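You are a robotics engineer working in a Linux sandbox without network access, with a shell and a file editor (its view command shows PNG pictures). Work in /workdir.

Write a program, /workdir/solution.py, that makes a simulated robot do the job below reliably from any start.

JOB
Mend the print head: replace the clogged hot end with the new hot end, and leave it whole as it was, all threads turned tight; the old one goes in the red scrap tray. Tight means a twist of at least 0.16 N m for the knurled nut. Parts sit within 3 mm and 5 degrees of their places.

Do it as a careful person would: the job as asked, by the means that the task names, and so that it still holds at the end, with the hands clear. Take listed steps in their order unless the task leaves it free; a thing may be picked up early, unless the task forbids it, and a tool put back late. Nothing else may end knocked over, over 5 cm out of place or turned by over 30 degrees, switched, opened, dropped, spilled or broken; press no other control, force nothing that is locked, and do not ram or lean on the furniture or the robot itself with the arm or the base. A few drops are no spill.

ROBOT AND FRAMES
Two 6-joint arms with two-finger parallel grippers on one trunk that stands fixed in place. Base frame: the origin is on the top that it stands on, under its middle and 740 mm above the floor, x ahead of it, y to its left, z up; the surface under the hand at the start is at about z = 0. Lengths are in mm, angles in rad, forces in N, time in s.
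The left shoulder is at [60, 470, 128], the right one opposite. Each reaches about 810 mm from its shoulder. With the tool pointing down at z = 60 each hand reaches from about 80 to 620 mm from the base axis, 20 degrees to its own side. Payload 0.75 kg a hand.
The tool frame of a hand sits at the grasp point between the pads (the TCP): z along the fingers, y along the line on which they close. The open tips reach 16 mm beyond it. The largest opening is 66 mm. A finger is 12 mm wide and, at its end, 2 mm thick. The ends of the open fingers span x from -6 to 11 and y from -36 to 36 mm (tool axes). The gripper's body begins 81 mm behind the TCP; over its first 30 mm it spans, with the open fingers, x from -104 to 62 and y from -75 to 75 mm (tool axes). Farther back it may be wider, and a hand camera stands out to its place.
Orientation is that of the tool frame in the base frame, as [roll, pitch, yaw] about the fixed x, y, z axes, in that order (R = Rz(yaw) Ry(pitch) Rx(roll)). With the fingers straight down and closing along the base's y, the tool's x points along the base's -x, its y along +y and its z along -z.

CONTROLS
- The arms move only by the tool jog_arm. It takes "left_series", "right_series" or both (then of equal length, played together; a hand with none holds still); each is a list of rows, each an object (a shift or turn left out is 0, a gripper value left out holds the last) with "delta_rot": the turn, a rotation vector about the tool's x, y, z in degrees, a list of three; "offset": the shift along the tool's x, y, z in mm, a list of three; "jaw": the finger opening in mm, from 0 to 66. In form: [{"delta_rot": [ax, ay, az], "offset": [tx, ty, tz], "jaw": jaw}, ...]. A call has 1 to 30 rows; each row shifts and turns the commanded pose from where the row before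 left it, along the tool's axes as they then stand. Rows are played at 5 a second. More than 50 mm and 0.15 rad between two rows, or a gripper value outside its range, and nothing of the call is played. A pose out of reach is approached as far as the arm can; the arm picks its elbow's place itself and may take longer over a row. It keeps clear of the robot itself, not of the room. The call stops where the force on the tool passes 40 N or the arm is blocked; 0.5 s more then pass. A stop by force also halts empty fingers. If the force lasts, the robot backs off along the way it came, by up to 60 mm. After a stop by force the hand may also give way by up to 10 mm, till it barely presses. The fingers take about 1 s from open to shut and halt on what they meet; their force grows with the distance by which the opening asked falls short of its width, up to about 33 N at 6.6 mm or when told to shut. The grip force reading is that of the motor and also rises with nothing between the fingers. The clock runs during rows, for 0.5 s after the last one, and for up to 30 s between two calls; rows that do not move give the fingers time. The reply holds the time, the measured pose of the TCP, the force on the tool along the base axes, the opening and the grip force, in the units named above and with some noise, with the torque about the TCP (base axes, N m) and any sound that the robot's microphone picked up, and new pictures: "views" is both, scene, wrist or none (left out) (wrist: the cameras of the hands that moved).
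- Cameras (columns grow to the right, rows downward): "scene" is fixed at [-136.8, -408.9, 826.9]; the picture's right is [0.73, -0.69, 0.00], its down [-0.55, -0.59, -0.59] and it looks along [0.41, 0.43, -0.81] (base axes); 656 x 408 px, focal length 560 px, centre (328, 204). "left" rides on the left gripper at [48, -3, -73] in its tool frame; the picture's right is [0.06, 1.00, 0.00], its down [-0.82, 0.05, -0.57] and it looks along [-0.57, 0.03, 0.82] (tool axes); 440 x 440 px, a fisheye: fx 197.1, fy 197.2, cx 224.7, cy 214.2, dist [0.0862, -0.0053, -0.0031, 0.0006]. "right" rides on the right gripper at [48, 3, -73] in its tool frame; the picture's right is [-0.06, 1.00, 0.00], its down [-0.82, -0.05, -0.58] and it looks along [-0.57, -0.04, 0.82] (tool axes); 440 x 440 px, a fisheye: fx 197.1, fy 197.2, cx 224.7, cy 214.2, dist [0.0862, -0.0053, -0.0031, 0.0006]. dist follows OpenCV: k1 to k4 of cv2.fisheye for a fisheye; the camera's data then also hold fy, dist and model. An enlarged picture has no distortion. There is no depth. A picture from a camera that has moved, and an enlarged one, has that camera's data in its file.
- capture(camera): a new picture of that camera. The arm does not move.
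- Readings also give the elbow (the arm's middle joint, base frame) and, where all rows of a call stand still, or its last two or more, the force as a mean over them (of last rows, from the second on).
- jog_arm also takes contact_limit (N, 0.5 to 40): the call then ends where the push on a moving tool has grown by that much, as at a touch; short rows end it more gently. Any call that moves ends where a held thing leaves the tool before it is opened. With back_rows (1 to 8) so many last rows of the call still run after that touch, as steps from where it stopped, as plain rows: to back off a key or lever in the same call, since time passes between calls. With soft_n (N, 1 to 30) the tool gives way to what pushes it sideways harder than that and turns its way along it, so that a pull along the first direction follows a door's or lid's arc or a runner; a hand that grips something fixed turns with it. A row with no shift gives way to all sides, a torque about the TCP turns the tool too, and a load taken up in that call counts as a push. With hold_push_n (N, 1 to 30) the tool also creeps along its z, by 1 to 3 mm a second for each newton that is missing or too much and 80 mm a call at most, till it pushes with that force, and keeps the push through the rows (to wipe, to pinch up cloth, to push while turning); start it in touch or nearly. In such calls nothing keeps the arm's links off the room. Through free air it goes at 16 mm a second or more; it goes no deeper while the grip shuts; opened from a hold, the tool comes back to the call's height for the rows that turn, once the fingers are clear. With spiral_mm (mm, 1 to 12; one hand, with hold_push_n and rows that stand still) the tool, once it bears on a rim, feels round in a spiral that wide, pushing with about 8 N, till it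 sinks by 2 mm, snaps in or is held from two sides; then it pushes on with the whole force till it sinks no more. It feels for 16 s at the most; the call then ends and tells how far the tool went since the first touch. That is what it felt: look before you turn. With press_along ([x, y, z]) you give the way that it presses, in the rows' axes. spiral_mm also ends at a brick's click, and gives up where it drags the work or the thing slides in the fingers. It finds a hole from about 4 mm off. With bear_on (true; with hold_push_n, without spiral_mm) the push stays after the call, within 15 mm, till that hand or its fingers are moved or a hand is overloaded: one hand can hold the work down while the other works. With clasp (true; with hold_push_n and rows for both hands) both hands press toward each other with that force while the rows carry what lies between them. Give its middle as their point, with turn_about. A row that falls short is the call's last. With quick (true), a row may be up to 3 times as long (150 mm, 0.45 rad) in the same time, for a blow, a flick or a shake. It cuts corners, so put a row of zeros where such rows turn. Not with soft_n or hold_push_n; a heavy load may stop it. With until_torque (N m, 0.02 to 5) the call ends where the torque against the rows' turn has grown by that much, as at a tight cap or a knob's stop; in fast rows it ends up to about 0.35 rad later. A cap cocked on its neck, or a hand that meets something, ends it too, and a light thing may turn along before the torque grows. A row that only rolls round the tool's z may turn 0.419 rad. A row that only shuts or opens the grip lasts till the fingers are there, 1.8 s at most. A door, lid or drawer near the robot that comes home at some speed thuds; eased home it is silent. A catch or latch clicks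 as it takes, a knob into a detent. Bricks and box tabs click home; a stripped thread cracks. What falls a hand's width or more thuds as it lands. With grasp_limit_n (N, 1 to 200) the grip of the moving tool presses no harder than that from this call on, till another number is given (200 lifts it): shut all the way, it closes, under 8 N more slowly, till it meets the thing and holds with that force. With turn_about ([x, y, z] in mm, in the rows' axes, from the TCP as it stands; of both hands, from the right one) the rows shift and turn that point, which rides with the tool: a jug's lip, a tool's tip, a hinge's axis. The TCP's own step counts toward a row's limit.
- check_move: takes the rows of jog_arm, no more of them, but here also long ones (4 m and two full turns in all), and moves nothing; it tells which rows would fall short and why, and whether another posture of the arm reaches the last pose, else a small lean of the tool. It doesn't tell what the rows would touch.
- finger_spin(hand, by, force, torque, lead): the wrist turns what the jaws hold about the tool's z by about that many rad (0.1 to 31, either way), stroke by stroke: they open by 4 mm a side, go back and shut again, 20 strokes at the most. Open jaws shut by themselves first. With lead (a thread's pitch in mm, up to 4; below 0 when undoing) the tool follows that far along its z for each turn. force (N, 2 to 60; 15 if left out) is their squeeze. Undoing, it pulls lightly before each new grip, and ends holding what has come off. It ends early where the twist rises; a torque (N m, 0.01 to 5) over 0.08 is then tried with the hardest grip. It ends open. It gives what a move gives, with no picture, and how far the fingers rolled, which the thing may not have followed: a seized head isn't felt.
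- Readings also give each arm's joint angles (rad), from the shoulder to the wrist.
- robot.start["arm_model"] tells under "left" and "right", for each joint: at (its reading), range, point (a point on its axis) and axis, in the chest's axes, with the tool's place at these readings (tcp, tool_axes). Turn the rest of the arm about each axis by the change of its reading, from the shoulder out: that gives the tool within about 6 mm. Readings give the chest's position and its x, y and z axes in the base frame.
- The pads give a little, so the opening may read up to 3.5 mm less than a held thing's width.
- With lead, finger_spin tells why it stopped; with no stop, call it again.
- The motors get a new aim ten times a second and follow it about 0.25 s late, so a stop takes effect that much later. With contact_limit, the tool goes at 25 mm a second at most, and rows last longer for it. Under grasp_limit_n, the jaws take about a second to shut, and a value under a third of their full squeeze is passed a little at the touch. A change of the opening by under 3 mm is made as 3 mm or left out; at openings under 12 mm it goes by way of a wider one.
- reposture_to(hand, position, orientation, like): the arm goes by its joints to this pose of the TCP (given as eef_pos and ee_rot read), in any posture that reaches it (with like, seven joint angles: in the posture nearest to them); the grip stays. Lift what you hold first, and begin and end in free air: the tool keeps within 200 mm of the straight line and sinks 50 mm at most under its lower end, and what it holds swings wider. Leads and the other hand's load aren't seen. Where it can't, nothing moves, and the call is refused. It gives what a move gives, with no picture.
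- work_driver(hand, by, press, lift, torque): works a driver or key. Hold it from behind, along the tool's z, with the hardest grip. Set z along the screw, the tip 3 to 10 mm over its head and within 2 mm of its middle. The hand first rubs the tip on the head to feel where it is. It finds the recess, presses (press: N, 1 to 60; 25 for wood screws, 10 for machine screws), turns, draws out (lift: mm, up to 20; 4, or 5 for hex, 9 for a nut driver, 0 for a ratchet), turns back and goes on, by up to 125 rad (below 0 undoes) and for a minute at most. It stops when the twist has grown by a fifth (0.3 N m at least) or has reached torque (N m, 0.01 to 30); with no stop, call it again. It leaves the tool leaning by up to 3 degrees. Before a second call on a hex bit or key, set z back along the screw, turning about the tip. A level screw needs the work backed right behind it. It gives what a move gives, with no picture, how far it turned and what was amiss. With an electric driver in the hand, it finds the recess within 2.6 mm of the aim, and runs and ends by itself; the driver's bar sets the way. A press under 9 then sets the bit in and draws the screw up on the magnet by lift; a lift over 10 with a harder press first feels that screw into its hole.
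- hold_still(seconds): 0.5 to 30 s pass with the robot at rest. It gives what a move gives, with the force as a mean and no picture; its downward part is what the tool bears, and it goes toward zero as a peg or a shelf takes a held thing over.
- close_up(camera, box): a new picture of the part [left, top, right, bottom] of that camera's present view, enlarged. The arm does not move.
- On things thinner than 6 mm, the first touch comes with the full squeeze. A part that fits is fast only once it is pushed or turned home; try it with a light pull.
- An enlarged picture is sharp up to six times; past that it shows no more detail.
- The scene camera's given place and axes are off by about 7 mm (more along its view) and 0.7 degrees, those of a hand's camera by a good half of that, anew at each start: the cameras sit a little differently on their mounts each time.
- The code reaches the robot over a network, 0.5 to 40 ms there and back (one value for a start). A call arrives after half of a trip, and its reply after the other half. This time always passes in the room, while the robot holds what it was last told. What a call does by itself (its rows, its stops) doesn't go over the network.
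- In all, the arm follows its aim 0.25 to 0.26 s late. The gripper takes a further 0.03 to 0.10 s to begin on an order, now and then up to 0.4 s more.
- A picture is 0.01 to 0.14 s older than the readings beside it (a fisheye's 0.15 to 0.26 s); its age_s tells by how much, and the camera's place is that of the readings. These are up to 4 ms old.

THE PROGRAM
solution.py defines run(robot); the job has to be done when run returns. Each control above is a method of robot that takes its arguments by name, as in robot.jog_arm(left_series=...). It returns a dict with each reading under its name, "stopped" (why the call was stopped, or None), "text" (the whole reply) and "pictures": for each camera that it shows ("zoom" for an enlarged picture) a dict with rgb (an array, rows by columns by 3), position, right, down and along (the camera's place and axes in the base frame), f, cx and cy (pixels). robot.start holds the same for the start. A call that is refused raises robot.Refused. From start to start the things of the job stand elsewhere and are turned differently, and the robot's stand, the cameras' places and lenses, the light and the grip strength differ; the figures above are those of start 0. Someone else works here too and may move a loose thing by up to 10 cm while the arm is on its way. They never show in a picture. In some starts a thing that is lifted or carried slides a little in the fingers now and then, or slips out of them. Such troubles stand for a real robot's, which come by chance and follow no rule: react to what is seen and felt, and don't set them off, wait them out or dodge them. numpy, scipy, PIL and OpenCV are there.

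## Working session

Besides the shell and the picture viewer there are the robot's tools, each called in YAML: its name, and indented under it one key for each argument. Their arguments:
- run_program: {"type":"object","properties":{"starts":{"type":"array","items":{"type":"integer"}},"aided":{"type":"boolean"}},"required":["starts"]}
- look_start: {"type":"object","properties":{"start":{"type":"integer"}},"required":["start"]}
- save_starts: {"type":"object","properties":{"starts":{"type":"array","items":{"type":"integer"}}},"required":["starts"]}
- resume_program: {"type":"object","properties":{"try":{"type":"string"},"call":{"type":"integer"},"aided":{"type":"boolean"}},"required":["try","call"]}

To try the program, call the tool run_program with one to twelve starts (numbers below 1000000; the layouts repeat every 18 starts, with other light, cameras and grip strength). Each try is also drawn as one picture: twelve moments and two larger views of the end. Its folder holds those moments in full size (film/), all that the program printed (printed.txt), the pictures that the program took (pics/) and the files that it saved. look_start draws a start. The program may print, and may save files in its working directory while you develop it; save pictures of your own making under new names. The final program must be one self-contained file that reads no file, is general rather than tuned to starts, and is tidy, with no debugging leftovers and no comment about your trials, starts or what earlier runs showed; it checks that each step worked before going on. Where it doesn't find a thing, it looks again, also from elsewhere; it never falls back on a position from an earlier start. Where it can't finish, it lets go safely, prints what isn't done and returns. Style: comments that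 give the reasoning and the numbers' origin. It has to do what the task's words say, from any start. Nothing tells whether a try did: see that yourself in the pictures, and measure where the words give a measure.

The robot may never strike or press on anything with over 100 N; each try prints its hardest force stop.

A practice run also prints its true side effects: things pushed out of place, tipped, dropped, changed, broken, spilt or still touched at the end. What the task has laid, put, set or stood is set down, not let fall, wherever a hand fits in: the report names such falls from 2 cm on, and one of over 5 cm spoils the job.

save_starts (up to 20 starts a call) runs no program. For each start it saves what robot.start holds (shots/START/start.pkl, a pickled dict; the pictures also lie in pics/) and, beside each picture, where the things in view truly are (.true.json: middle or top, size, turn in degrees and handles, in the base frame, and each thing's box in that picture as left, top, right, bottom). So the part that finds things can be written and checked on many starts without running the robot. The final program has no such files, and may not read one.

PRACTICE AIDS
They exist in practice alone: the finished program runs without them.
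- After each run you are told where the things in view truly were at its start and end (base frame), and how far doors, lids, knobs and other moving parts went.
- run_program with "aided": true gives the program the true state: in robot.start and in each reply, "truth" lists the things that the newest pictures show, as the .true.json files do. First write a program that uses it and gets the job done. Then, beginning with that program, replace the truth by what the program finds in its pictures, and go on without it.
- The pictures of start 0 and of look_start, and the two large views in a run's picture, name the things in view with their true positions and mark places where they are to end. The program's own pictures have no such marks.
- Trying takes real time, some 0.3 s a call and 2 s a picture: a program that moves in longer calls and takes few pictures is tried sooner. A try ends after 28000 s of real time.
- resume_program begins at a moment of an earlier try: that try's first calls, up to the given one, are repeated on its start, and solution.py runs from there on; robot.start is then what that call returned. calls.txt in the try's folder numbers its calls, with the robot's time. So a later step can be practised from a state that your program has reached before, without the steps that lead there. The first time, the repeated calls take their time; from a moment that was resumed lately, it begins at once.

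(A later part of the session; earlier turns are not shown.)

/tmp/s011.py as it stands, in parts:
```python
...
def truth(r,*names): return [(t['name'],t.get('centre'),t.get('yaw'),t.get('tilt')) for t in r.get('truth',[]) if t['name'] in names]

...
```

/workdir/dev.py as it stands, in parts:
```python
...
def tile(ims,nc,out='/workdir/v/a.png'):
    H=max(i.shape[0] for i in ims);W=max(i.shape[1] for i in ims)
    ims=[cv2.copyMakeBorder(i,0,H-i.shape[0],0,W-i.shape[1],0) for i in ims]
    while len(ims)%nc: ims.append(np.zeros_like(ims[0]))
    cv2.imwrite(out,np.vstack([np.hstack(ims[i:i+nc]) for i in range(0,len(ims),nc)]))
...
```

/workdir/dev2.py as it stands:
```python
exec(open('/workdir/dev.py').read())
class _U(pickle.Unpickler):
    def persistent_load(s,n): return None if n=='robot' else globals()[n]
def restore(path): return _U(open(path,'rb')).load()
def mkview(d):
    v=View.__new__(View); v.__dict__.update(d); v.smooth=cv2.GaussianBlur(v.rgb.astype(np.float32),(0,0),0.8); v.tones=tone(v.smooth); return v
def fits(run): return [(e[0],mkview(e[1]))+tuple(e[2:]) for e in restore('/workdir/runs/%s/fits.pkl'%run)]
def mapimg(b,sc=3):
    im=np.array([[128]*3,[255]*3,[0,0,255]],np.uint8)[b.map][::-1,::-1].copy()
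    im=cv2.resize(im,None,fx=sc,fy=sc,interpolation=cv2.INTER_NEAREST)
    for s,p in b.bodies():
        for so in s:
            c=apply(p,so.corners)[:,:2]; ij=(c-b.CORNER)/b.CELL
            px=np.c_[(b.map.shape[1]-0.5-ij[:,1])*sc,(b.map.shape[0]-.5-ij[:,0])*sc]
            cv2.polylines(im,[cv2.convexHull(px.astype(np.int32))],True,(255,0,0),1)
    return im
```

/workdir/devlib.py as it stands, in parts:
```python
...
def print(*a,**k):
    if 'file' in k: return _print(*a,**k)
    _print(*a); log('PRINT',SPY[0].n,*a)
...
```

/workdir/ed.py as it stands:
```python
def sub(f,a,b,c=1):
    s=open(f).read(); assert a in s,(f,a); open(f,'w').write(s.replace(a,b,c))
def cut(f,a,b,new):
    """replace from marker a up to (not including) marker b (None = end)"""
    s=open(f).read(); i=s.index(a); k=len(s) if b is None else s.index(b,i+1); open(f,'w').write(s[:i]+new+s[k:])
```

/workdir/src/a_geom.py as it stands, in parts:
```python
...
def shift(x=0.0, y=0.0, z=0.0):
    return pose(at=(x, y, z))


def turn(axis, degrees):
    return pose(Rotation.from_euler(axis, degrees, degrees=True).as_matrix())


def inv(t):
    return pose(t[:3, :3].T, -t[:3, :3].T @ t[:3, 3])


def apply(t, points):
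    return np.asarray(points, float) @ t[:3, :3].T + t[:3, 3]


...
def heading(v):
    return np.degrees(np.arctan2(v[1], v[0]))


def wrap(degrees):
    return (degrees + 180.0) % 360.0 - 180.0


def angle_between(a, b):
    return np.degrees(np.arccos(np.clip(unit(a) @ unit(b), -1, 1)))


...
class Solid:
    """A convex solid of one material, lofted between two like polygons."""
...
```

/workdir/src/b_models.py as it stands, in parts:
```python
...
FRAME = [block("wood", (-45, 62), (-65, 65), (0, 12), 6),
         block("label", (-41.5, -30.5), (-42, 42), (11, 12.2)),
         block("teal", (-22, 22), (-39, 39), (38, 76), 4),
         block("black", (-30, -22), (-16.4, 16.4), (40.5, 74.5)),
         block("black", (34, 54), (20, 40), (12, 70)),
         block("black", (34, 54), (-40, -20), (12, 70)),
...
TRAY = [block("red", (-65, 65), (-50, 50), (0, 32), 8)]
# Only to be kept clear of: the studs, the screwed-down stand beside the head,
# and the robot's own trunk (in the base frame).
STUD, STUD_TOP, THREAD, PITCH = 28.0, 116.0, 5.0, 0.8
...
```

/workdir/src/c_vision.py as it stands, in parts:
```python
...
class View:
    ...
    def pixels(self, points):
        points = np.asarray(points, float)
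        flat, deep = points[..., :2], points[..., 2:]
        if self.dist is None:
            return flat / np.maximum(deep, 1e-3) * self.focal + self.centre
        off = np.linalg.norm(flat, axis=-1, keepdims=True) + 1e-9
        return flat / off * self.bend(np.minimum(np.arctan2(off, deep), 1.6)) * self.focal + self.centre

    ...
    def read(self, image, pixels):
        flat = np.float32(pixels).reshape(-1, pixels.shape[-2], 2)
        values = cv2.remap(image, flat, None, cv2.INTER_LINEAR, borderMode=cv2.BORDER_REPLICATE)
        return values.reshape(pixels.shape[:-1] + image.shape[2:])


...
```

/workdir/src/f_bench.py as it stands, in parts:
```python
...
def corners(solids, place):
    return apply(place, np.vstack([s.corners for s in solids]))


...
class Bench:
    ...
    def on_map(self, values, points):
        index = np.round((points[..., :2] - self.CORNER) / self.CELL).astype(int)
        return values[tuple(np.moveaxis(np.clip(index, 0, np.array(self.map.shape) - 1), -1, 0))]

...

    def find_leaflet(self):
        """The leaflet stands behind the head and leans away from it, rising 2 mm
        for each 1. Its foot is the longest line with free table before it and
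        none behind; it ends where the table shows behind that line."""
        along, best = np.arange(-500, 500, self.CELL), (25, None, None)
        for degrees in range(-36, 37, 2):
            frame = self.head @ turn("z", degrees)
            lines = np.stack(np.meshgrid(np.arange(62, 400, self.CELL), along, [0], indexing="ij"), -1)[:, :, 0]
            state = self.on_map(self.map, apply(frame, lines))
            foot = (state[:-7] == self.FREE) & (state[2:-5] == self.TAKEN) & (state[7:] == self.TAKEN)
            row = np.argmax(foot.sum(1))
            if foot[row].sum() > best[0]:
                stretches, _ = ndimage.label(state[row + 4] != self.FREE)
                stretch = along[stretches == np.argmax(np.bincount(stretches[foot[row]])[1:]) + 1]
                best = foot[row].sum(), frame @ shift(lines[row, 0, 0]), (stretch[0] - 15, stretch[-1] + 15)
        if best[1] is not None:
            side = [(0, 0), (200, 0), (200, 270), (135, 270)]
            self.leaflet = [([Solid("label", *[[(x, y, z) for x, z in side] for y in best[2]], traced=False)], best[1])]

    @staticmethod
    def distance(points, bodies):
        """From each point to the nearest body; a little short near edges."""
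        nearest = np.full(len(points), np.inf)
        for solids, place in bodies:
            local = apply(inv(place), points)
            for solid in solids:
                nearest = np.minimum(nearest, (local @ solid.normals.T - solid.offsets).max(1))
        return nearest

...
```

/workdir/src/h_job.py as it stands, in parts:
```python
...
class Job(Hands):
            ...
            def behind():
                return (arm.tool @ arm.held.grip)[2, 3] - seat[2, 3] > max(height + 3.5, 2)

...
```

run_program:
  starts: [10,11,12,13,14,15,16,17]
  aided: true

```text
start 10: the program ran to its end; ended at 16 s after 12 calls; force stops 0; side effects: none; picture: runs/030_start10/film.png
truly, at the start (base frame, mm): new hot end middle [105.0, 9.0, 12.0], turned -168.0 degrees; extruder middle [198.0, -40.0, 94.0], turned -90.0 degrees; knurled nut middle [191.0, -12.0, 116.0], turned -90.0 degrees; knurled nut middle [191.0, -68.0, 116.0], turned -90.0 degrees; scrap top [206.0, -215.0, 4.0], turned -87.0 degrees; print head leaflet middle [446.0, -131.0, 133.0], turned -71.0 degrees; red scrap tray middle [206.0, -215.0, 16.0], turned -87.0 degrees; spacer middle [322.0, 217.0, 6.0], turned -101.0 degrees; spacer middle [253.0, 217.0, 6.0], turned -99.0 degrees; crank middle [388.0, 209.0, 16.0], turned -82.0 degrees; planet gear middle [184.0, 221.0, 11.0], turned -73.0 degrees; planet gear middle [252.0, 286.0, 11.0], turned -77.0 degrees; spacer middle [321.0, 284.0, 6.0], turned -92.0 degrees; thumb nut middle [387.0, 280.0, 8.0], turned -90.0 degrees; planet gear middle [189.0, 287.0, 11.0], turned -115.0 degrees; thumb nut middle [316.0, 350.0, 8.0], turned -90.0 degrees
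truly, at the end (base frame, mm): new hot end middle [105.0, 9.0, 12.0], turned -168.0 degrees; extruder middle [198.0, -40.0, 94.0], turned -90.0 degrees; knurled nut middle [191.0, -12.0, 116.0], turned -90.0 degrees; knurled nut middle [191.0, -68.0, 116.0], turned -90.0 degrees; scrap top [206.0, -215.0, 4.0], turned -87.0 degrees; planet gear middle [184.0, 221.0, 11.0], turned -73.0 degrees; spacer middle [253.0, 217.0, 6.0], turned -99.0 degrees; planet gear middle [189.0, 287.0, 11.0], turned -115.0 degrees; spacer middle [322.0, 217.0, 6.0], turned -101.0 degrees; planet gear middle [252.0, 286.0, 11.0], turned -77.0 degrees; spacer middle [321.0, 284.0, 6.0], turned -92.0 degrees; crank middle [388.0, 209.0, 16.0], turned -82.0 degrees; brass bush middle [187.0, 350.0, 11.0], turned -109.0 degrees; brass bush middle [253.0, 350.0, 11.0], turned -109.0 degrees; thumb nut middle [387.0, 280.0, 8.0], turned -90.0 degrees; thumb nut middle [316.0, 350.0, 8.0], turned -90.0 degrees

start 11: the program ran to its end; ended at 16 s after 14 calls; force stops 0; side effects: none; picture: runs/030_start11/film.png
truly, at the start (base frame, mm): new hot end middle [123.0, -15.0, 12.0], turned 82.0 degrees; extruder middle [248.0, -40.0, 94.0], turned -90.0 degrees; knurled nut middle [241.0, -12.0, 116.0], turned -90.0 degrees; knurled nut middle [241.0, -68.0, 116.0], turned -90.0 degrees; scrap top [256.0, -215.0, 4.0], turned -87.0 degrees; print head leaflet middle [470.0, -83.0, 133.0], turned -98.0 degrees; spacer middle [303.0, 217.0, 6.0], turned -99.0 degrees; red scrap tray middle [256.0, -215.0, 16.0], turned -87.0 degrees; planet gear middle [234.0, 221.0, 11.0], turned -73.0 degrees; spacer middle [372.0, 217.0, 6.0], turned -101.0 degrees;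 crank middle [438.0, 209.0, 16.0], turned -82.0 degrees; planet gear middle [302.0, 286.0, 11.0], turned -77.0 degrees; planet gear middle [239.0, 287.0, 11.0], turned -115.0 degrees; spacer middle [371.0, 284.0, 6.0], turned -92.0 degrees; thumb nut middle [437.0, 280.0, 8.0], turned -90.0 degrees; brass bush middle [303.0, 350.0, 11.0], turned -109.0 degrees
truly, at the end (base frame, mm): new hot end middle [123.0, -15.0, 12.0], turned 82.0 degrees; extruder middle [248.0, -40.0, 94.0], turned -90.0 degrees; knurled nut middle [241.0, -12.0, 116.0], turned -90.0 degrees; knurled nut middle [241.0, -68.0, 116.0], turned -90.0 degrees; scrap top [256.0, -215.0, 4.0], turned -87.0 degrees; planet gear middle [234.0, 221.0, 11.0], turned -73.0 degrees; spacer middle [303.0, 217.0, 6.0], turned -99.0 degrees; planet gear middle [239.0, 287.0, 11.0], turned -115.0 degrees; planet gear middle [302.0, 286.0, 11.0], turned -77.0 degrees; spacer middle [372.0, 217.0, 6.0], turned -101.0 degrees; brass bush middle [237.0, 350.0, 11.0], turned -109.0 degrees; spacer middle [371.0, 284.0, 6.0], turned -92.0 degrees; brass bush middle [303.0, 350.0, 11.0], turned -109.0 degrees; crank middle [438.0, 209.0, 16.0], turned -82.0 degrees; thumb nut middle [366.0, 350.0, 8.0], turned -90.0 degrees; thumb nut middle [437.0, 280.0, 8.0], turned -90.0 degrees

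start 12: the program ran to its end; ended at 14 s after 12 calls; force stops 0; side effects: none; picture: runs/030_start12/film.png
truly, at the start (base frame, mm): new hot end middle [377.0, -56.0, 12.0], turned -122.0 degrees; extruder middle [248.0, -90.0, 94.0], turned -90.0 degrees; knurled nut middle [241.0, -62.0, 116.0], turned -90.0 degrees; knurled nut middle [241.0, -118.0, 116.0], turned -90.0 degrees; scrap top [256.0, -265.0, 4.0], turned -87.0 degrees; red scrap tray middle [256.0, -265.0, 16.0], turned -87.0 degrees; sun gear middle [365.0, 365.0, 24.0], turned -72.0 degrees; gearbox base middle [299.0, 490.0, 32.0], turned -90.0 degrees; thumb nut middle [431.0, 362.0, 8.0], turned -90.0 degrees; gearbox leaflet middle [625.0, 490.0, 133.0], turned -90.0 degrees; brass bush middle [305.0, 361.0, 11.0], turned -76.0 degrees; thumb nut middle [366.0, 300.0, 8.0], turned -90.0 degrees; large bearing middle [438.0, 300.0, 4.0], turned -83.0 degrees; print head leaflet middle [535.0, -129.0, 133.0], turned -92.0 degrees; brass bush middle [303.0, 300.0, 11.0], turned -109.0 degrees; large bearing middle [235.0, 365.0, 4.0], turned -97.0 degrees
truly, at the end (base frame, mm): new hot end middle [377.0, -56.0, 12.0], turned -122.0 degrees; extruder middle [248.0, -90.0, 94.0], turned -90.0 degrees; knurled nut middle [241.0, -62.0, 116.0], turned -90.0 degrees; knurled nut middle [241.0, -118.0, 116.0], turned -90.0 degrees; scrap top [256.0, -265.0, 4.0], turned -87.0 degrees; planet gear middle [234.0, 171.0, 11.0], turned -73.0 degrees; planet gear middle [239.0, 237.0, 11.0], turned -115.0 degrees; spacer middle [303.0, 167.0, 6.0], turned -99.0 degrees; planet gear middle [302.0, 236.0, 11.0], turned -77.0 degrees; brass bush middle [237.0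, 300.0, 11.0], turned -109.0 degrees; spacer middle [372.0, 167.0, 6.0], turned -101.0 degrees; brass bush middle [303.0, 300.0, 11.0], turned -109.0 degrees; spacer middle [371.0, 234.0, 6.0], turned -92.0 degrees; thumb nut middle [366.0, 300.0, 8.0], turned -90.0 degrees; large bearing middle [235.0, 365.0, 4.0], turned -97.0 degrees; crank middle [438.0, 159.0, 16.0], turned -82.0 degrees

start 13: the program ran to its end; ended at 13 s after 13 calls; force stops 0; side effects: none; picture: runs/030_start13/film.png
truly, at the start (base frame, mm): new hot end middle [269.0, 71.0, 12.0], turned -38.0 degrees; extruder middle [198.0, -40.0, 94.0], turned -90.0 degrees; knurled nut middle [191.0, -12.0, 116.0], turned -90.0 degrees; knurled nut middle [191.0, -68.0, 116.0], turned -90.0 degrees; scrap top [206.0, -215.0, 4.0], turned -87.0 degrees; print head leaflet middle [459.0, -122.0, 133.0], turned -79.0 degrees; gearbox leaflet middle [574.0, 540.0, 133.0], turned -90.0 degrees; thumb nut middle [380.0, 412.0, 8.0], turned -90.0 degrees; sun gear middle [315.0, 415.0, 24.0], turned -72.0 degrees; red scrap tray middle [206.0, -215.0, 16.0], turned -87.0 degrees; large bearing middle [388.0, 350.0, 4.0], turned -83.0 degrees; thumb nut middle [316.0, 350.0, 8.0], turned -90.0 degrees; brass bush middle [254.0, 411.0, 11.0], turned -76.0 degrees; gearbox base middle [249.0, 540.0, 32.0], turned -90.0 degrees; brass bush middle [253.0, 350.0, 11.0], turned -109.0 degrees; thumb nut middle [387.0, 280.0, 8.0], turned -90.0 degrees
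truly, at the end (base frame, mm): new hot end middle [269.0, 71.0, 12.0], turned -38.0 degrees; extruder middle [198.0, -40.0, 94.0], turned -90.0 degrees; knurled nut middle [191.0, -12.0, 116.0], turned -90.0 degrees; knurled nut middle [191.0, -68.0, 116.0], turned -90.0 degrees; scrap top [206.0, -215.0, 4.0], turned -87.0 degrees; planet gear middle [184.0, 221.0, 11.0], turned -72.0 degrees; spacer middle [253.0, 218.0, 6.0], turned -99.0 degrees; spacer middle [322.0, 217.0, 6.0], turned -101.0 degrees; planet gear middle [189.0, 287.0, 11.0], turned -115.0 degrees; planet gear middle [252.0, 286.0, 11.0], turned -77.0 degrees; crank middle [388.0, 209.0, 16.0], turned -82.0 degrees; brass bush middle [187.0, 350.0, 11.0], turned -109.0 degrees; brass bush middle [253.0, 350.0, 11.0], turned -109.0 degrees; thumb nut middle [387.0, 280.0, 8.0], turned -90.0 degrees; thumb nut middle [316.0, 350.0, 8.0], turned -90.0 degrees; brass bush middle [254.0, 411.0, 11.0], turned -76.0 degrees

start 14: the program ran to its end; ended at 15 s after 14 calls; force stops 0; side effects: none; picture: runs/030_start14/film.png
truly, at the start (base frame, mm): new hot end middle [263.0, 144.0, 12.0], turned -126.0 degrees; extruder middle [198.0, -40.0, 94.0], turned -90.0 degrees; knurled nut middle [191.0, -12.0, 116.0], turned -90.0 degrees; knurled nut middle [191.0, -68.0, 116.0], turned -90.0 degrees; scrap top [214.0, -161.0, 4.0], turned 3.0 degrees; print head leaflet middle [416.0, -71.0, 133.0], turned -90.0 degrees; red scrap tray middle [214.0, -161.0, 16.0], turned 3.0 degrees; spacer middle [253.0, 218.0, 6.0], turned -99.0 degrees; spacer middle [322.0, 217.0, 6.0], turned -101.0 degrees; crank middle [388.0, 209.0, 16.0], turned -82.0 degrees; planet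 gear middle [184.0, 221.0, 11.0], turned -72.0 degrees; planet gear middle [252.0, 286.0, 11.0], turned -77.0 degrees; spacer middle [321.0, 284.0, 6.0], turned -92.0 degrees; planet gear middle [189.0, 287.0, 11.0], turned -115.0 degrees; thumb nut middle [387.0, 280.0, 8.0], turned -90.0 degrees; brass bush middle [253.0, 350.0, 11.0], turned -109.0 degrees
truly, at the end (base frame, mm): new hot end middle [263.0, 144.0, 12.0], turned -126.0 degrees; extruder middle [198.0, -40.0, 94.0], turned -90.0 degrees; knurled nut middle [191.0, -12.0, 116.0], turned -90.0 degrees; knurled nut middle [191.0, -68.0, 116.0], turned -90.0 degrees; scrap top [214.0, -161.0, 4.0], turned 3.0 degrees; planet gear middle [184.0, 221.0, 11.0], turned -72.0 degrees; spacer middle [253.0, 218.0, 6.0], turned -99.0 degrees; planet gear middle [189.0, 287.0, 11.0], turned -115.0 degrees; spacer middle [322.0, 217.0, 6.0], turned -101.0 degrees; planet gear middle [252.0, 286.0, 11.0], turned -77.0 degrees; spacer middle [321.0, 284.0, 6.0], turned -92.0 degrees; crank middle [388.0, 209.0, 16.0], turned -82.0 degrees; brass bush middle [187.0, 350.0, 11.0], turned -109.0 degrees; brass bush middle [253.0, 350.0, 11.0], turned -109.0 degrees; thumb nut middle [387.0, 280.0, 8.0], turned -90.0 degrees; thumb nut middle [316.0, 350.0, 8.0], turned -90.0 degrees

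start 15: the program ran to its end; ended at 15 s after 12 calls; force stops 0; side effects: none; picture: runs/030_start15/film.png
truly, at the start (base frame, mm): new hot end middle [260.0, 76.0, 12.0], turned -35.0 degrees; extruder middle [198.0, -40.0, 94.0], turned -90.0 degrees; knurled nut middle [191.0, -12.0, 116.0], turned -90.0 degrees; knurled nut middle [191.0, -68.0, 116.0], turned -90.0 degrees; scrap top [206.0, -215.0, 4.0], turned -87.0 degrees; print head leaflet middle [415.0, -136.0, 133.0], turned -89.0 degrees; spacer middle [253.0, 218.0, 6.0], turned -99.0 degrees; spacer middle [322.0, 217.0, 6.0], turned -101.0 degrees; crank middle [388.0, 209.0, 16.0], turned -82.0 degrees; planet gear middle [184.0, 221.0, 11.0], turned -72.0 degrees; red scrap tray middle [206.0, -215.0, 16.0], turned -87.0 degrees; planet gear middle [252.0, 286.0, 11.0], turned -77.0 degrees; spacer middle [321.0, 284.0, 6.0], turned -92.0 degrees; thumb nut middle [387.0, 280.0, 8.0], turned -90.0 degrees; planet gear middle [189.0, 287.0, 11.0], turned -115.0 degrees; brass bush middle [253.0, 350.0, 11.0], turned -109.0 degrees
truly, at the end (base frame, mm): new hot end middle [260.0, 76.0, 12.0], turned -35.0 degrees; extruder middle [198.0, -40.0, 94.0], turned -90.0 degrees; knurled nut middle [191.0, -12.0, 116.0], turned -90.0 degrees; knurled nut middle [191.0, -68.0, 116.0], turned -90.0 degrees; scrap top [206.0, -215.0, 4.0], turned -87.0 degrees; planet gear middle [184.0, 221.0, 11.0], turned -72.0 degrees; spacer middle [253.0, 218.0, 6.0], turned -99.0 degrees; spacer middle [322.0, 217.0, 6.0], turned -101.0 degrees; planet gear middle [189.0, 287.0, 11.0], turned -115.0 degrees; planet gear middle [252.0, 286.0, 11.0], turned -77.0 degrees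; spacer middle [321.0, 284.0, 6.0], turned -92.0 degrees; crank middle [388.0, 209.0, 16.0], turned -82.0 degrees; brass bush middle [187.0, 350.0, 11.0], turned -109.0 degrees; brass bush middle [253.0, 350.0, 11.0], turned -109.0 degrees; thumb nut middle [387.0, 280.0, 8.0], turned -90.0 degrees; thumb nut middle [316.0, 350.0, 8.0], turned -90.0 degrees

start 16: the program ran to its end; ended at 22 s after 16 calls; force stops 0; side effects: none; picture: runs/030_start16/film.png
truly, at the start (base frame, mm): new hot end middle [320.0, -92.0, 17.0], turned -89.0 degrees; extruder middle [248.0, -90.0, 94.0], turned -90.0 degrees; knurled nut middle [241.0, -62.0, 116.0], turned -90.0 degrees; knurled nut middle [241.0, -118.0, 116.0], turned -90.0 degrees; scrap top [256.0, -265.0, 4.0], turned -87.0 degrees; sun gear middle [365.0, 365.0, 24.0], turned -72.0 degrees; gearbox base middle [299.0, 490.0, 32.0], turned -90.0 degrees; gearbox leaflet middle [625.0, 490.0, 133.0], turned -90.0 degrees; thumb nut middle [430.0, 362.0, 8.0], turned -90.0 degrees; red scrap tray middle [256.0, -265.0, 16.0], turned -87.0 degrees; brass bush middle [304.0, 361.0, 11.0], turned -76.0 degrees; print head leaflet middle [469.0, -189.0, 133.0], turned -93.0 degrees; thumb nut middle [366.0, 300.0, 8.0], turned -90.0 degrees; large bearing middle [438.0, 300.0, 4.0], turned -83.0 degrees; brass bush middle [303.0, 300.0, 11.0], turned -109.0 degrees; large bearing middle [235.0, 365.0, 4.0], turned -97.0 degrees
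truly, at the end (base frame, mm): new hot end middle [320.0, -92.0, 17.0], turned -89.0 degrees; extruder middle [248.0, -90.0, 94.0], turned -90.0 degrees; knurled nut middle [241.0, -62.0, 116.0], turned -90.0 degrees; knurled nut middle [241.0, -118.0, 116.0], turned -90.0 degrees; scrap top [256.0, -265.0, 4.0], turned -87.0 degrees; planet gear middle [234.0, 171.0, 11.0], turned -72.0 degrees; spacer middle [303.0, 168.0, 6.0], turned -99.0 degrees; spacer middle [372.0, 167.0, 6.0], turned -101.0 degrees; print head leaflet middle [469.0, -189.0, 133.0], turned -93.0 degrees; sun gear middle [365.0, 365.0, 24.0], turned -72.0 degrees; brass bush middle [304.0, 361.0, 11.0], turned -76.0 degrees; gearbox base middle [299.0, 490.0, 32.0], turned -90.0 degrees; planet gear middle [239.0, 237.0, 11.0], turned -115.0 degrees; crank middle [438.0, 159.0, 16.0], turned -82.0 degrees; planet gear middle [302.0, 236.0, 11.0], turned -77.0 degrees; red scrap tray middle [256.0, -265.0, 16.0], turned -87.0 degrees

start 17: the program ran to its end; ended at 15 s after 12 calls; force stops 0; side effects: none; picture: runs/030_start17/film.png
truly, at the start (base frame, mm): new hot end middle [130.0, -18.0, 12.0], turned -41.0 degrees; extruder middle [248.0, -40.0, 94.0], turned -90.0 degrees; knurled nut middle [241.0, -12.0, 116.0], turned -90.0 degrees; knurled nut middle [241.0, -68.0, 116.0], turned -90.0 degrees; scrap top [256.0, -215.0, 4.0], turned -87.0 degrees; print head leaflet middle [436.0, -155.0, 133.0], turned -86.0 degrees; red scrap tray middle [256.0, -215.0, 16.0], turned -87.0 degrees; spacer middle [303.0, 217.0, 6.0], turned -99.0 degrees; planet gear middle [234.0, 221.0, 11.0], turned -73.0 degrees; spacer middle [372.0, 217.0, 6.0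], turned -101.0 degrees; crank middle [438.0, 209.0, 16.0], turned -82.0 degrees; planet gear middle [302.0, 286.0, 11.0], turned -77.0 degrees; planet gear middle [239.0, 287.0, 11.0], turned -115.0 degrees; spacer middle [371.0, 284.0, 6.0], turned -92.0 degrees; thumb nut middle [437.0, 280.0, 8.0], turned -90.0 degrees; brass bush middle [303.0, 350.0, 11.0], turned -109.0 degrees
truly, at the end (base frame, mm): new hot end middle [130.0, -18.0, 12.0], turned -41.0 degrees; extruder middle [248.0, -40.0, 94.0], turned -90.0 degrees; knurled nut middle [241.0, -12.0, 116.0], turned -90.0 degrees; knurled nut middle [241.0, -68.0, 116.0], turned -90.0 degrees; scrap top [256.0, -215.0, 4.0], turned -87.0 degrees; planet gear middle [234.0, 221.0, 11.0], turned -73.0 degrees; spacer middle [303.0, 217.0, 6.0], turned -99.0 degrees; planet gear middle [239.0, 287.0, 11.0], turned -115.0 degrees; planet gear middle [302.0, 286.0, 11.0], turned -77.0 degrees; spacer middle [372.0, 217.0, 6.0], turned -101.0 degrees; brass bush middle [237.0, 350.0, 11.0], turned -109.0 degrees; spacer middle [371.0, 284.0, 6.0], turned -92.0 degrees; brass bush middle [303.0, 350.0, 11.0], turned -109.0 degrees; crank middle [438.0, 209.0, 16.0], turned -82.0 degrees; print head leaflet middle [436.0, -155.0, 133.0], turned -86.0 degrees; thumb nut middle [437.0, 280.0, 8.0], turned -90.0 degrees
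```

```bash
cd /workdir && cat dev.py && cat > t16.py <<'E'
exec(open('dev2.py').read())
import sys
runs=sorted([d for r in sys.argv[1:] for d in glob.glob('runs/%s_*'%r)],key=lambda d:int(d.split('start')[1]))
ims=[]
for d in runs:
    st=int(d.split('start')[1])
    try: j,n=restore(d+'/ck_s1.pkl')
    except Exception as e: print(st,'no ck',open(d+'/printed.txt').read()[-200:]); continue
    T=restore(d+'/truth.pkl'); b=j.bench
    th=shift(*(np.array(T['extruder']['centre'][:2])-[7,0]))
    C=th@inv(b.head)
    def err(thing,name,mid): return apply(C@thing.place,mid)-T[name]['centre']
    hn=C@b.new.place
    L=T.get('print head leaflet')
    s='%2d n%2d head %s new %s yaw %.0f/%.0f tilt %.0f tray %s'%(st,n,np.r_[b.head[:2,3]-th[:2,3],heading(b.head[:3,0])].round(1),err(b.new,'new hot end',(0,0,-21)).round(1),heading(hn[:3,2]),T['new hot end']['yaw'],angle_between(hn[:3,2],Z),err(b.tray,'red scrap tray',(0,0,16)).round(1))
    if b.leaflet and L:
        lp=C@b.leaflet[0][1]; c=apply(inv(lp),L['centre']); ys=b.leaflet[0][0][0].corners[:,1]
        s+=' leaf d %.0f yaw %.1f y %.0f..%.0f'%(c[0],wrap(heading(lp[:3,0])-90-L['yaw']),ys.min()-c[1],ys.max()-c[1])
    else: s+=' leaf %s %s'%(bool(b.leaflet),bool(L))
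    print(s); ims.append(mapimg(b,2))
print(L)
while len(ims)%3: ims.append(ims[0]*0)
cv2.imwrite('v/a.png',np.vstack([np.hstack(ims[i:i+3]) for i in range(0,len(ims),3)]))
E
python3 t16.py 028 029 030
```

```text
import pickle,glob,sys,time,json
exec(open('/workdir/src/a_geom.py').read())
import os
if os.path.exists('/workdir/src/b_models.py'): exec(open('/workdir/src/b_models.py').read())
exec(open('/workdir/src/c_vision.py').read())
for _f in sorted(glob.glob('/workdir/src/[d-z]_*.py')): exec(open(_f).read())
np.set_printoptions(precision=2,suppress=True,linewidth=200)
def deg6(v): return np.r_[v[:3],np.degrees(v[3:])]
def overlay(view,bodies,others=(),sc=1,reach=3):
    im=cv2.resize(view.rgb,None,fx=sc,fy=sc,interpolation=cv2.INTER_CUBIC)[...,::-1].copy()
    for k,(s,p) in enumerate(bodies):
        o=Outline(view,s,p,list(others)+[b for j,b in enumerate(bodies) if j!=k])
        if len(o.points)==0: continue
        t,l=o.match(view,p,reach); px=view.pixels(apply(p,o.points))
        e=np.abs(np.sum((px-t)*o.normals,1))
        for u,ll,ee in zip(px,l,e):
            cv2.circle(im,tuple(np.round(((u+.5)*sc-.5)*16).astype(int)),12,(0,255,0) if ll>.25 and ee<1.5 else (255,0,255),-1,cv2.LINE_AA,4)
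    return im
def tile(ims,nc,out='/workdir/v/a.png'):
    H=max(i.shape[0] for i in ims);W=max(i.shape[1] for i in ims)
    ims=[cv2.copyMakeBorder(i,0,H-i.shape[0],0,W-i.shape[1],0) for i in ims]
    while len(ims)%nc: ims.append(np.zeros_like(ims[0]))
    cv2.imwrite(out,np.vstack([np.hstack(ims[i:i+nc]) for i in range(0,len(ims),nc)]))
def readpose(r,side): return pose(Rotation.from_euler('xyz',r[side+'_ee_rot']).as_matrix(),r[side+'_eef_pos'])
def loadpic(p):
    p=p.replace('.png',''); j=json.load(open(p+'.json')); j['rgb']=cv2.imread(p+'.png')[...,::-1]; return View(j)
 0 n14 head [-12.8   3.8   2.3] new [0.3 0.3 0.1] yaw -20/71 tilt 87 tray [-0.1  0.  -0.2] leaf d 112 yaw 1.0 y -343..235
 1 n13 head [-9.6  0.6  1.7] new [-0.5 -0.2 -1.7] yaw -153/128 tilt 86 tray [ 0.7 -0.6 -1.6] leaf d 115 yaw 1.0 y -225..221
 2 n18 head [ 1.4  4.7 -2.3] new [ 0.2  1.6 -1.6] yaw -98/-8 tilt 83 tray [ 0.   0.1 -0.4] leaf d 113 yaw 0.0 y -215..223
 3 n20 head [ 6.   2.  -3.2] new [-0.5 -0.8  0.6] yaw 54/145 tilt 89 tray [ 0.9 -0.6 -1.5] leaf d 105 yaw 2.0 y -236..230
 4 n13 head [-3.8  1.9  0.4] new [-0.4  0.5 -3.2] yaw 127/-143 tilt 87 tray [ 1.  -0.7 -2.9] leaf d 113 yaw 0.0 y -432..218
 5 n12 head [ 1.   3.9 -3.4] new [ 0.2 -0.8 -1.9] yaw 179/-92 tilt 85 tray [-0.   0.2 -0.7] leaf d 114 yaw -2.0 y -422..228
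 6 n13 head [ 2.2  3.4 -3.3] new [-0.6  1.1 -3.1] yaw 136/-134 tilt 86 tray [-0.1  0.1 -0.7] leaf True False
 7 n13 head [-0.1 -2.3 -1.3] new [-0.  -1.1 -2.1] yaw -18/72 tilt 87 tray [ 0.6 -1.2 -2.2] leaf d 117 yaw -1.0 y -44..114
 8 n13 head [ 7.4 -5.1  2.4] new [ 0.3  0.7 -1.5] yaw -98/-8 tilt 83 tray [-0.1  0.1 -0.2] leaf d 102 yaw 1.0 y -397..233
 9 n30 head [ 1.8 -3.2 -0.9] new [0.  0.6 1.1] yaw 25/115 tilt 84 tray [ 0.4 -1.8 -1.7] leaf d 102 yaw 0.0 y -239..235
10 n12 head [-9.1 -0.8  4.1] new [-0.5  1.  -1. ] yaw 103/-168 tilt 87 tray [-0.1  0.1 -0.1] leaf d 112 yaw -1.0 y -350..212
11 n14 head [ 7.   2.4 -1.4] new [0.5 2.2 0.6] yaw -5/82 tilt 87 tray [ 0.8 -0.5 -1.6] leaf d 109 yaw 4.0 y -388..214
12 n12 head [14.4 -6.9 -2. ] new [-0.4  0.5 -1.1] yaw 148/-122 tilt 84 tray [ 0.9 -0.7 -2.1] leaf d 113 yaw 0.0 y -114..96
13 n13 head [-14.8   8.    1.7] new [ 1.5  1.7 -3.1] yaw -127/-38 tilt 84 tray [-0.1  0.  -0.6] leaf d 112 yaw -1.0 y -388..86
14 n14 head [ 6.  -0.4 -0.6] new [ 0.6  0.3 -1. ] yaw 144/-126 tilt 85 tray [-0.3 -0.4  0.1] leaf d 106 yaw 2.0 y -304..202
15 n12 head [ 9.1  2.9 -1.6] new [ 0.5  0.7 -1.2] yaw -125/-35 tilt 84 tray [-0.2  0.  -0.1] leaf d 111 yaw 1.0 y -287..183
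16 n16 head [14.1 -6.2 -0.7] new [ 2.2 -1.6 -7.9] yaw -177/-89 tilt 73 tray [ 0.9 -0.8 -2.4] leaf d 106 yaw 3.0 y -416..230
17 n12 head [ 6.  -1.3 -1.4] new [-0.6  0.6 -1.5] yaw -131/-41 tilt 85 tray [ 0.9 -0.7 -1.8] leaf d 109 yaw 0.0 y -299..231
{'name': 'print head leaflet', 'centre': [436.0, -155.0, 133.0], 'size': [420.0, 193.0, 265.0], 'yaw': -86.0, 'tilt': 0, 'foot_top_z': [0.0, 265.0]}
```

View /workdir/v/a.png

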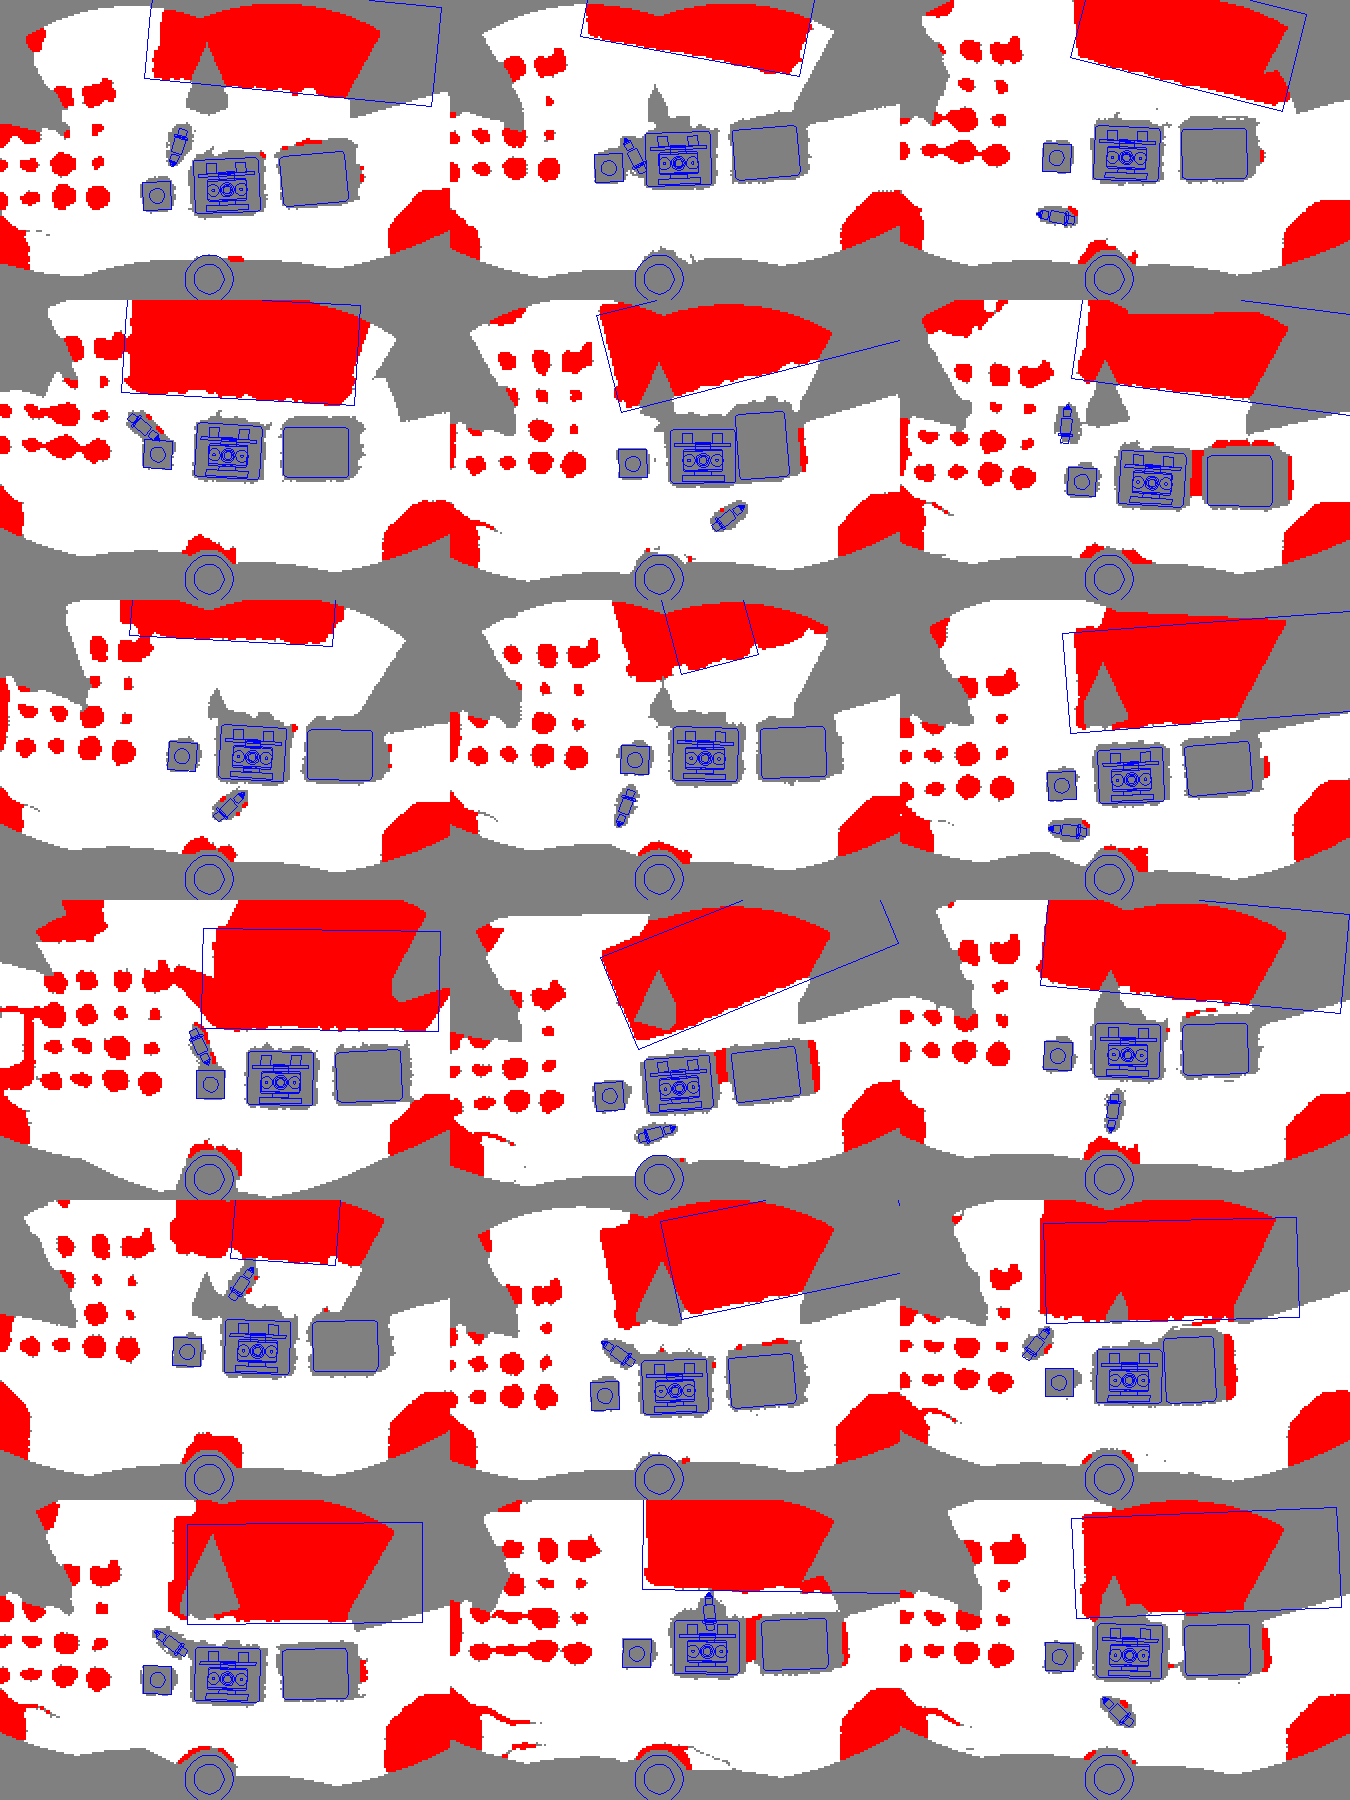

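```bash
cd /workdir && cat > e1.py <<'E'
from ed import *
cut('src/f_bench.py','    def find_leaflet(self):','    @staticmethod\n    def distance','''    def find_leaflet(self):
        """The leaflet, an A3 sheet, stands behind the head and leans away from it.
        Its foot is the longest line with free table before it and none behind."""
        depths, along = np.arange(50, 420, 2.0), np.arange(-600, 600, self.CELL)
        lines = np.stack(np.meshgrid(depths, along, [0], indexing="ij"), -1)[:, :, 0]
        most = 25
        for degrees in range(-36, 37):
            frame = self.head @ turn("z", degrees)
            state = self.on_map(self.map, apply(frame, lines))
            free, taken = state == self.FREE, state == self.TAKEN
            # 4 and 8 mm before a line, and 4 and 24 mm behind it.
            foot = np.sum(free[:-16] & free[2:-14] & taken[6:-10] & taken[16:], 1)
            row = np.argmax(ndimage.gaussian_filter1d(foot.astype(float), 1)) + 4
            if foot[row - 4] > most:
                most, covered = foot[row - 4], (1.0 * taken - free)[row + 4:row + 14].mean(0)
                place = frame @ shift(depths[row])
        if most > 25:
            # Where an end of it is hidden, all places that fit as well are kept clear.
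            score = np.convolve(covered, np.ones(int(SHEET / self.CELL)), "same")
            middles = along[score > score.max() - 2]
            ends = middles.min() - SHEET / 2, middles.max() + SHEET / 2
            self.leaflet = [([Solid("label", *[[(x, y, z) for x, z in LEAFLET] for y in ends], traced=False)], place)]

''')
sub('src/b_models.py','TRUNK = ','SHEET, LEAFLET = 420.0, [(0, 0), (193, 0), (193, 265), (134, 265)]\nTRUNK = ')
sub('src/b_models.py','''beside the head,
# and the robot's own trunk''','''beside the head, the
# leaflet (its width and its side view) and the robot's own trunk''')
sub('t16.py',"    th=shift","    b.find_leaflet()\n    th=shift")
E
python3 e1.py; python3 t16.py 028 029 030 | sed 's/head.*leaf d/ /'
```

```text
 0 n14   111 yaw 0.0 y -207..225
 1 n13   112 yaw 0.0 y -217..215
 2 n18   108 yaw 1.0 y -221..215
 3 n20   103 yaw 1.0 y -223..221
 4 n13   109 yaw 0.0 y -223..217
 5 n12   111 yaw -1.0 y -212..224
 6 n13 head [ 2.2  3.4 -3.3] new [-0.6  1.1 -3.1] yaw 136/-134 tilt 86 tray [-0.1  0.1 -0.7] leaf True False
 7 n13   111 yaw 0.0 y -218..222
 8 n13   102 yaw -1.0 y -207..225
 9 n30   98 yaw 0.0 y -230..226
10 n12   106 yaw -1.0 y -225..219
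11 n14   106 yaw 3.0 y -223..221
12 n12   111 yaw 1.0 y -216..216
13 n13   106 yaw -1.0 y -215..221
14 n14   102 yaw 2.0 y -231..221
15 n12   105 yaw 1.0 y -218..226
16 n16   107 yaw 1.0 y -207..229
17 n12   101 yaw 0.0 y -206..222
{'name': 'print head leaflet', 'centre': [436.0, -155.0, 133.0], 'size': [420.0, 193.0, 265.0], 'yaw': -86.0, 'tilt': 0, 'foot_top_z': [0.0, 265.0]}
```

```bash
cd /workdir && ls runs/030_start16/pics | head -30; cat > t17.py <<'E'
exec(open('dev2.py').read())
ims=[]
for d in ['030_start16','030_start12']:
    j,n=restore('runs/'+d+'/ck_s1.pkl'); b=j.bench; T=restore('runs/'+d+'/truth.pkl')
    th=shift(*(np.array(T['extruder']['centre'][:2])-[7,0]))
    F=fits(d)
    # whole views with a head fit
    W=[e for e in F if e[1].dist is not None and len(e[2])>len(FRAME) and e[2][0].stuff=='wood' and e[-2]>.7]
    seen=set()
    for e in W[::-1]:
        if id(e[1].rgb) in seen or len(seen)>1: continue
        seen.add(id(e[1].rgb))
        v=e[1]; cam=th@inv(e[-3]); L=T['print head leaflet']
        lp=shift(*L['centre'][:2])@turn('z',L['yaw']+90)@shift(-96.5)
        im=cv2.resize(v.rgb,None,fx=2,fy=2,interpolation=cv2.INTER_CUBIC)[...,::-1].copy()
        pts=[(0,y,0) for y in np.arange(-210,211,15)]+[(134*t,y,265*t) for t in np.linspace(0,1,15) for y in (-210,210)]
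        P=np.vstack([apply(lp,pts),[(48*np.cos(a),48*np.sin(a),0) for a in np.linspace(-1.5,1.5,12)],[(30*np.cos(a),30*np.sin(a),z) for a in (-1.3,1.3) for z in range(70,300,20)]])
        for u in v.pixels(apply(inv(cam),P)): cv2.circle(im,tuple(np.round((u+.5)*2-.5).astype(int)),2,(0,0,255),-1)
        ims.append(im)
tile(ims[:4],2)
E
python3 t17.py
```

```text
000_left.json
000_left.png
000_right.json
000_right.png
000_scene.json
000_scene.png
003_zoom.json
003_zoom.png
004_right.json
004_right.png
005_zoom.json
005_zoom.png
007_zoom.json
007_zoom.png
011_zoom.json
011_zoom.png
012_left.json
012_left.png
013_zoom.json
013_zoom.png
017_right.json
017_right.png
018_zoom.json
018_zoom.png
019_zoom.json
019_zoom.png
```

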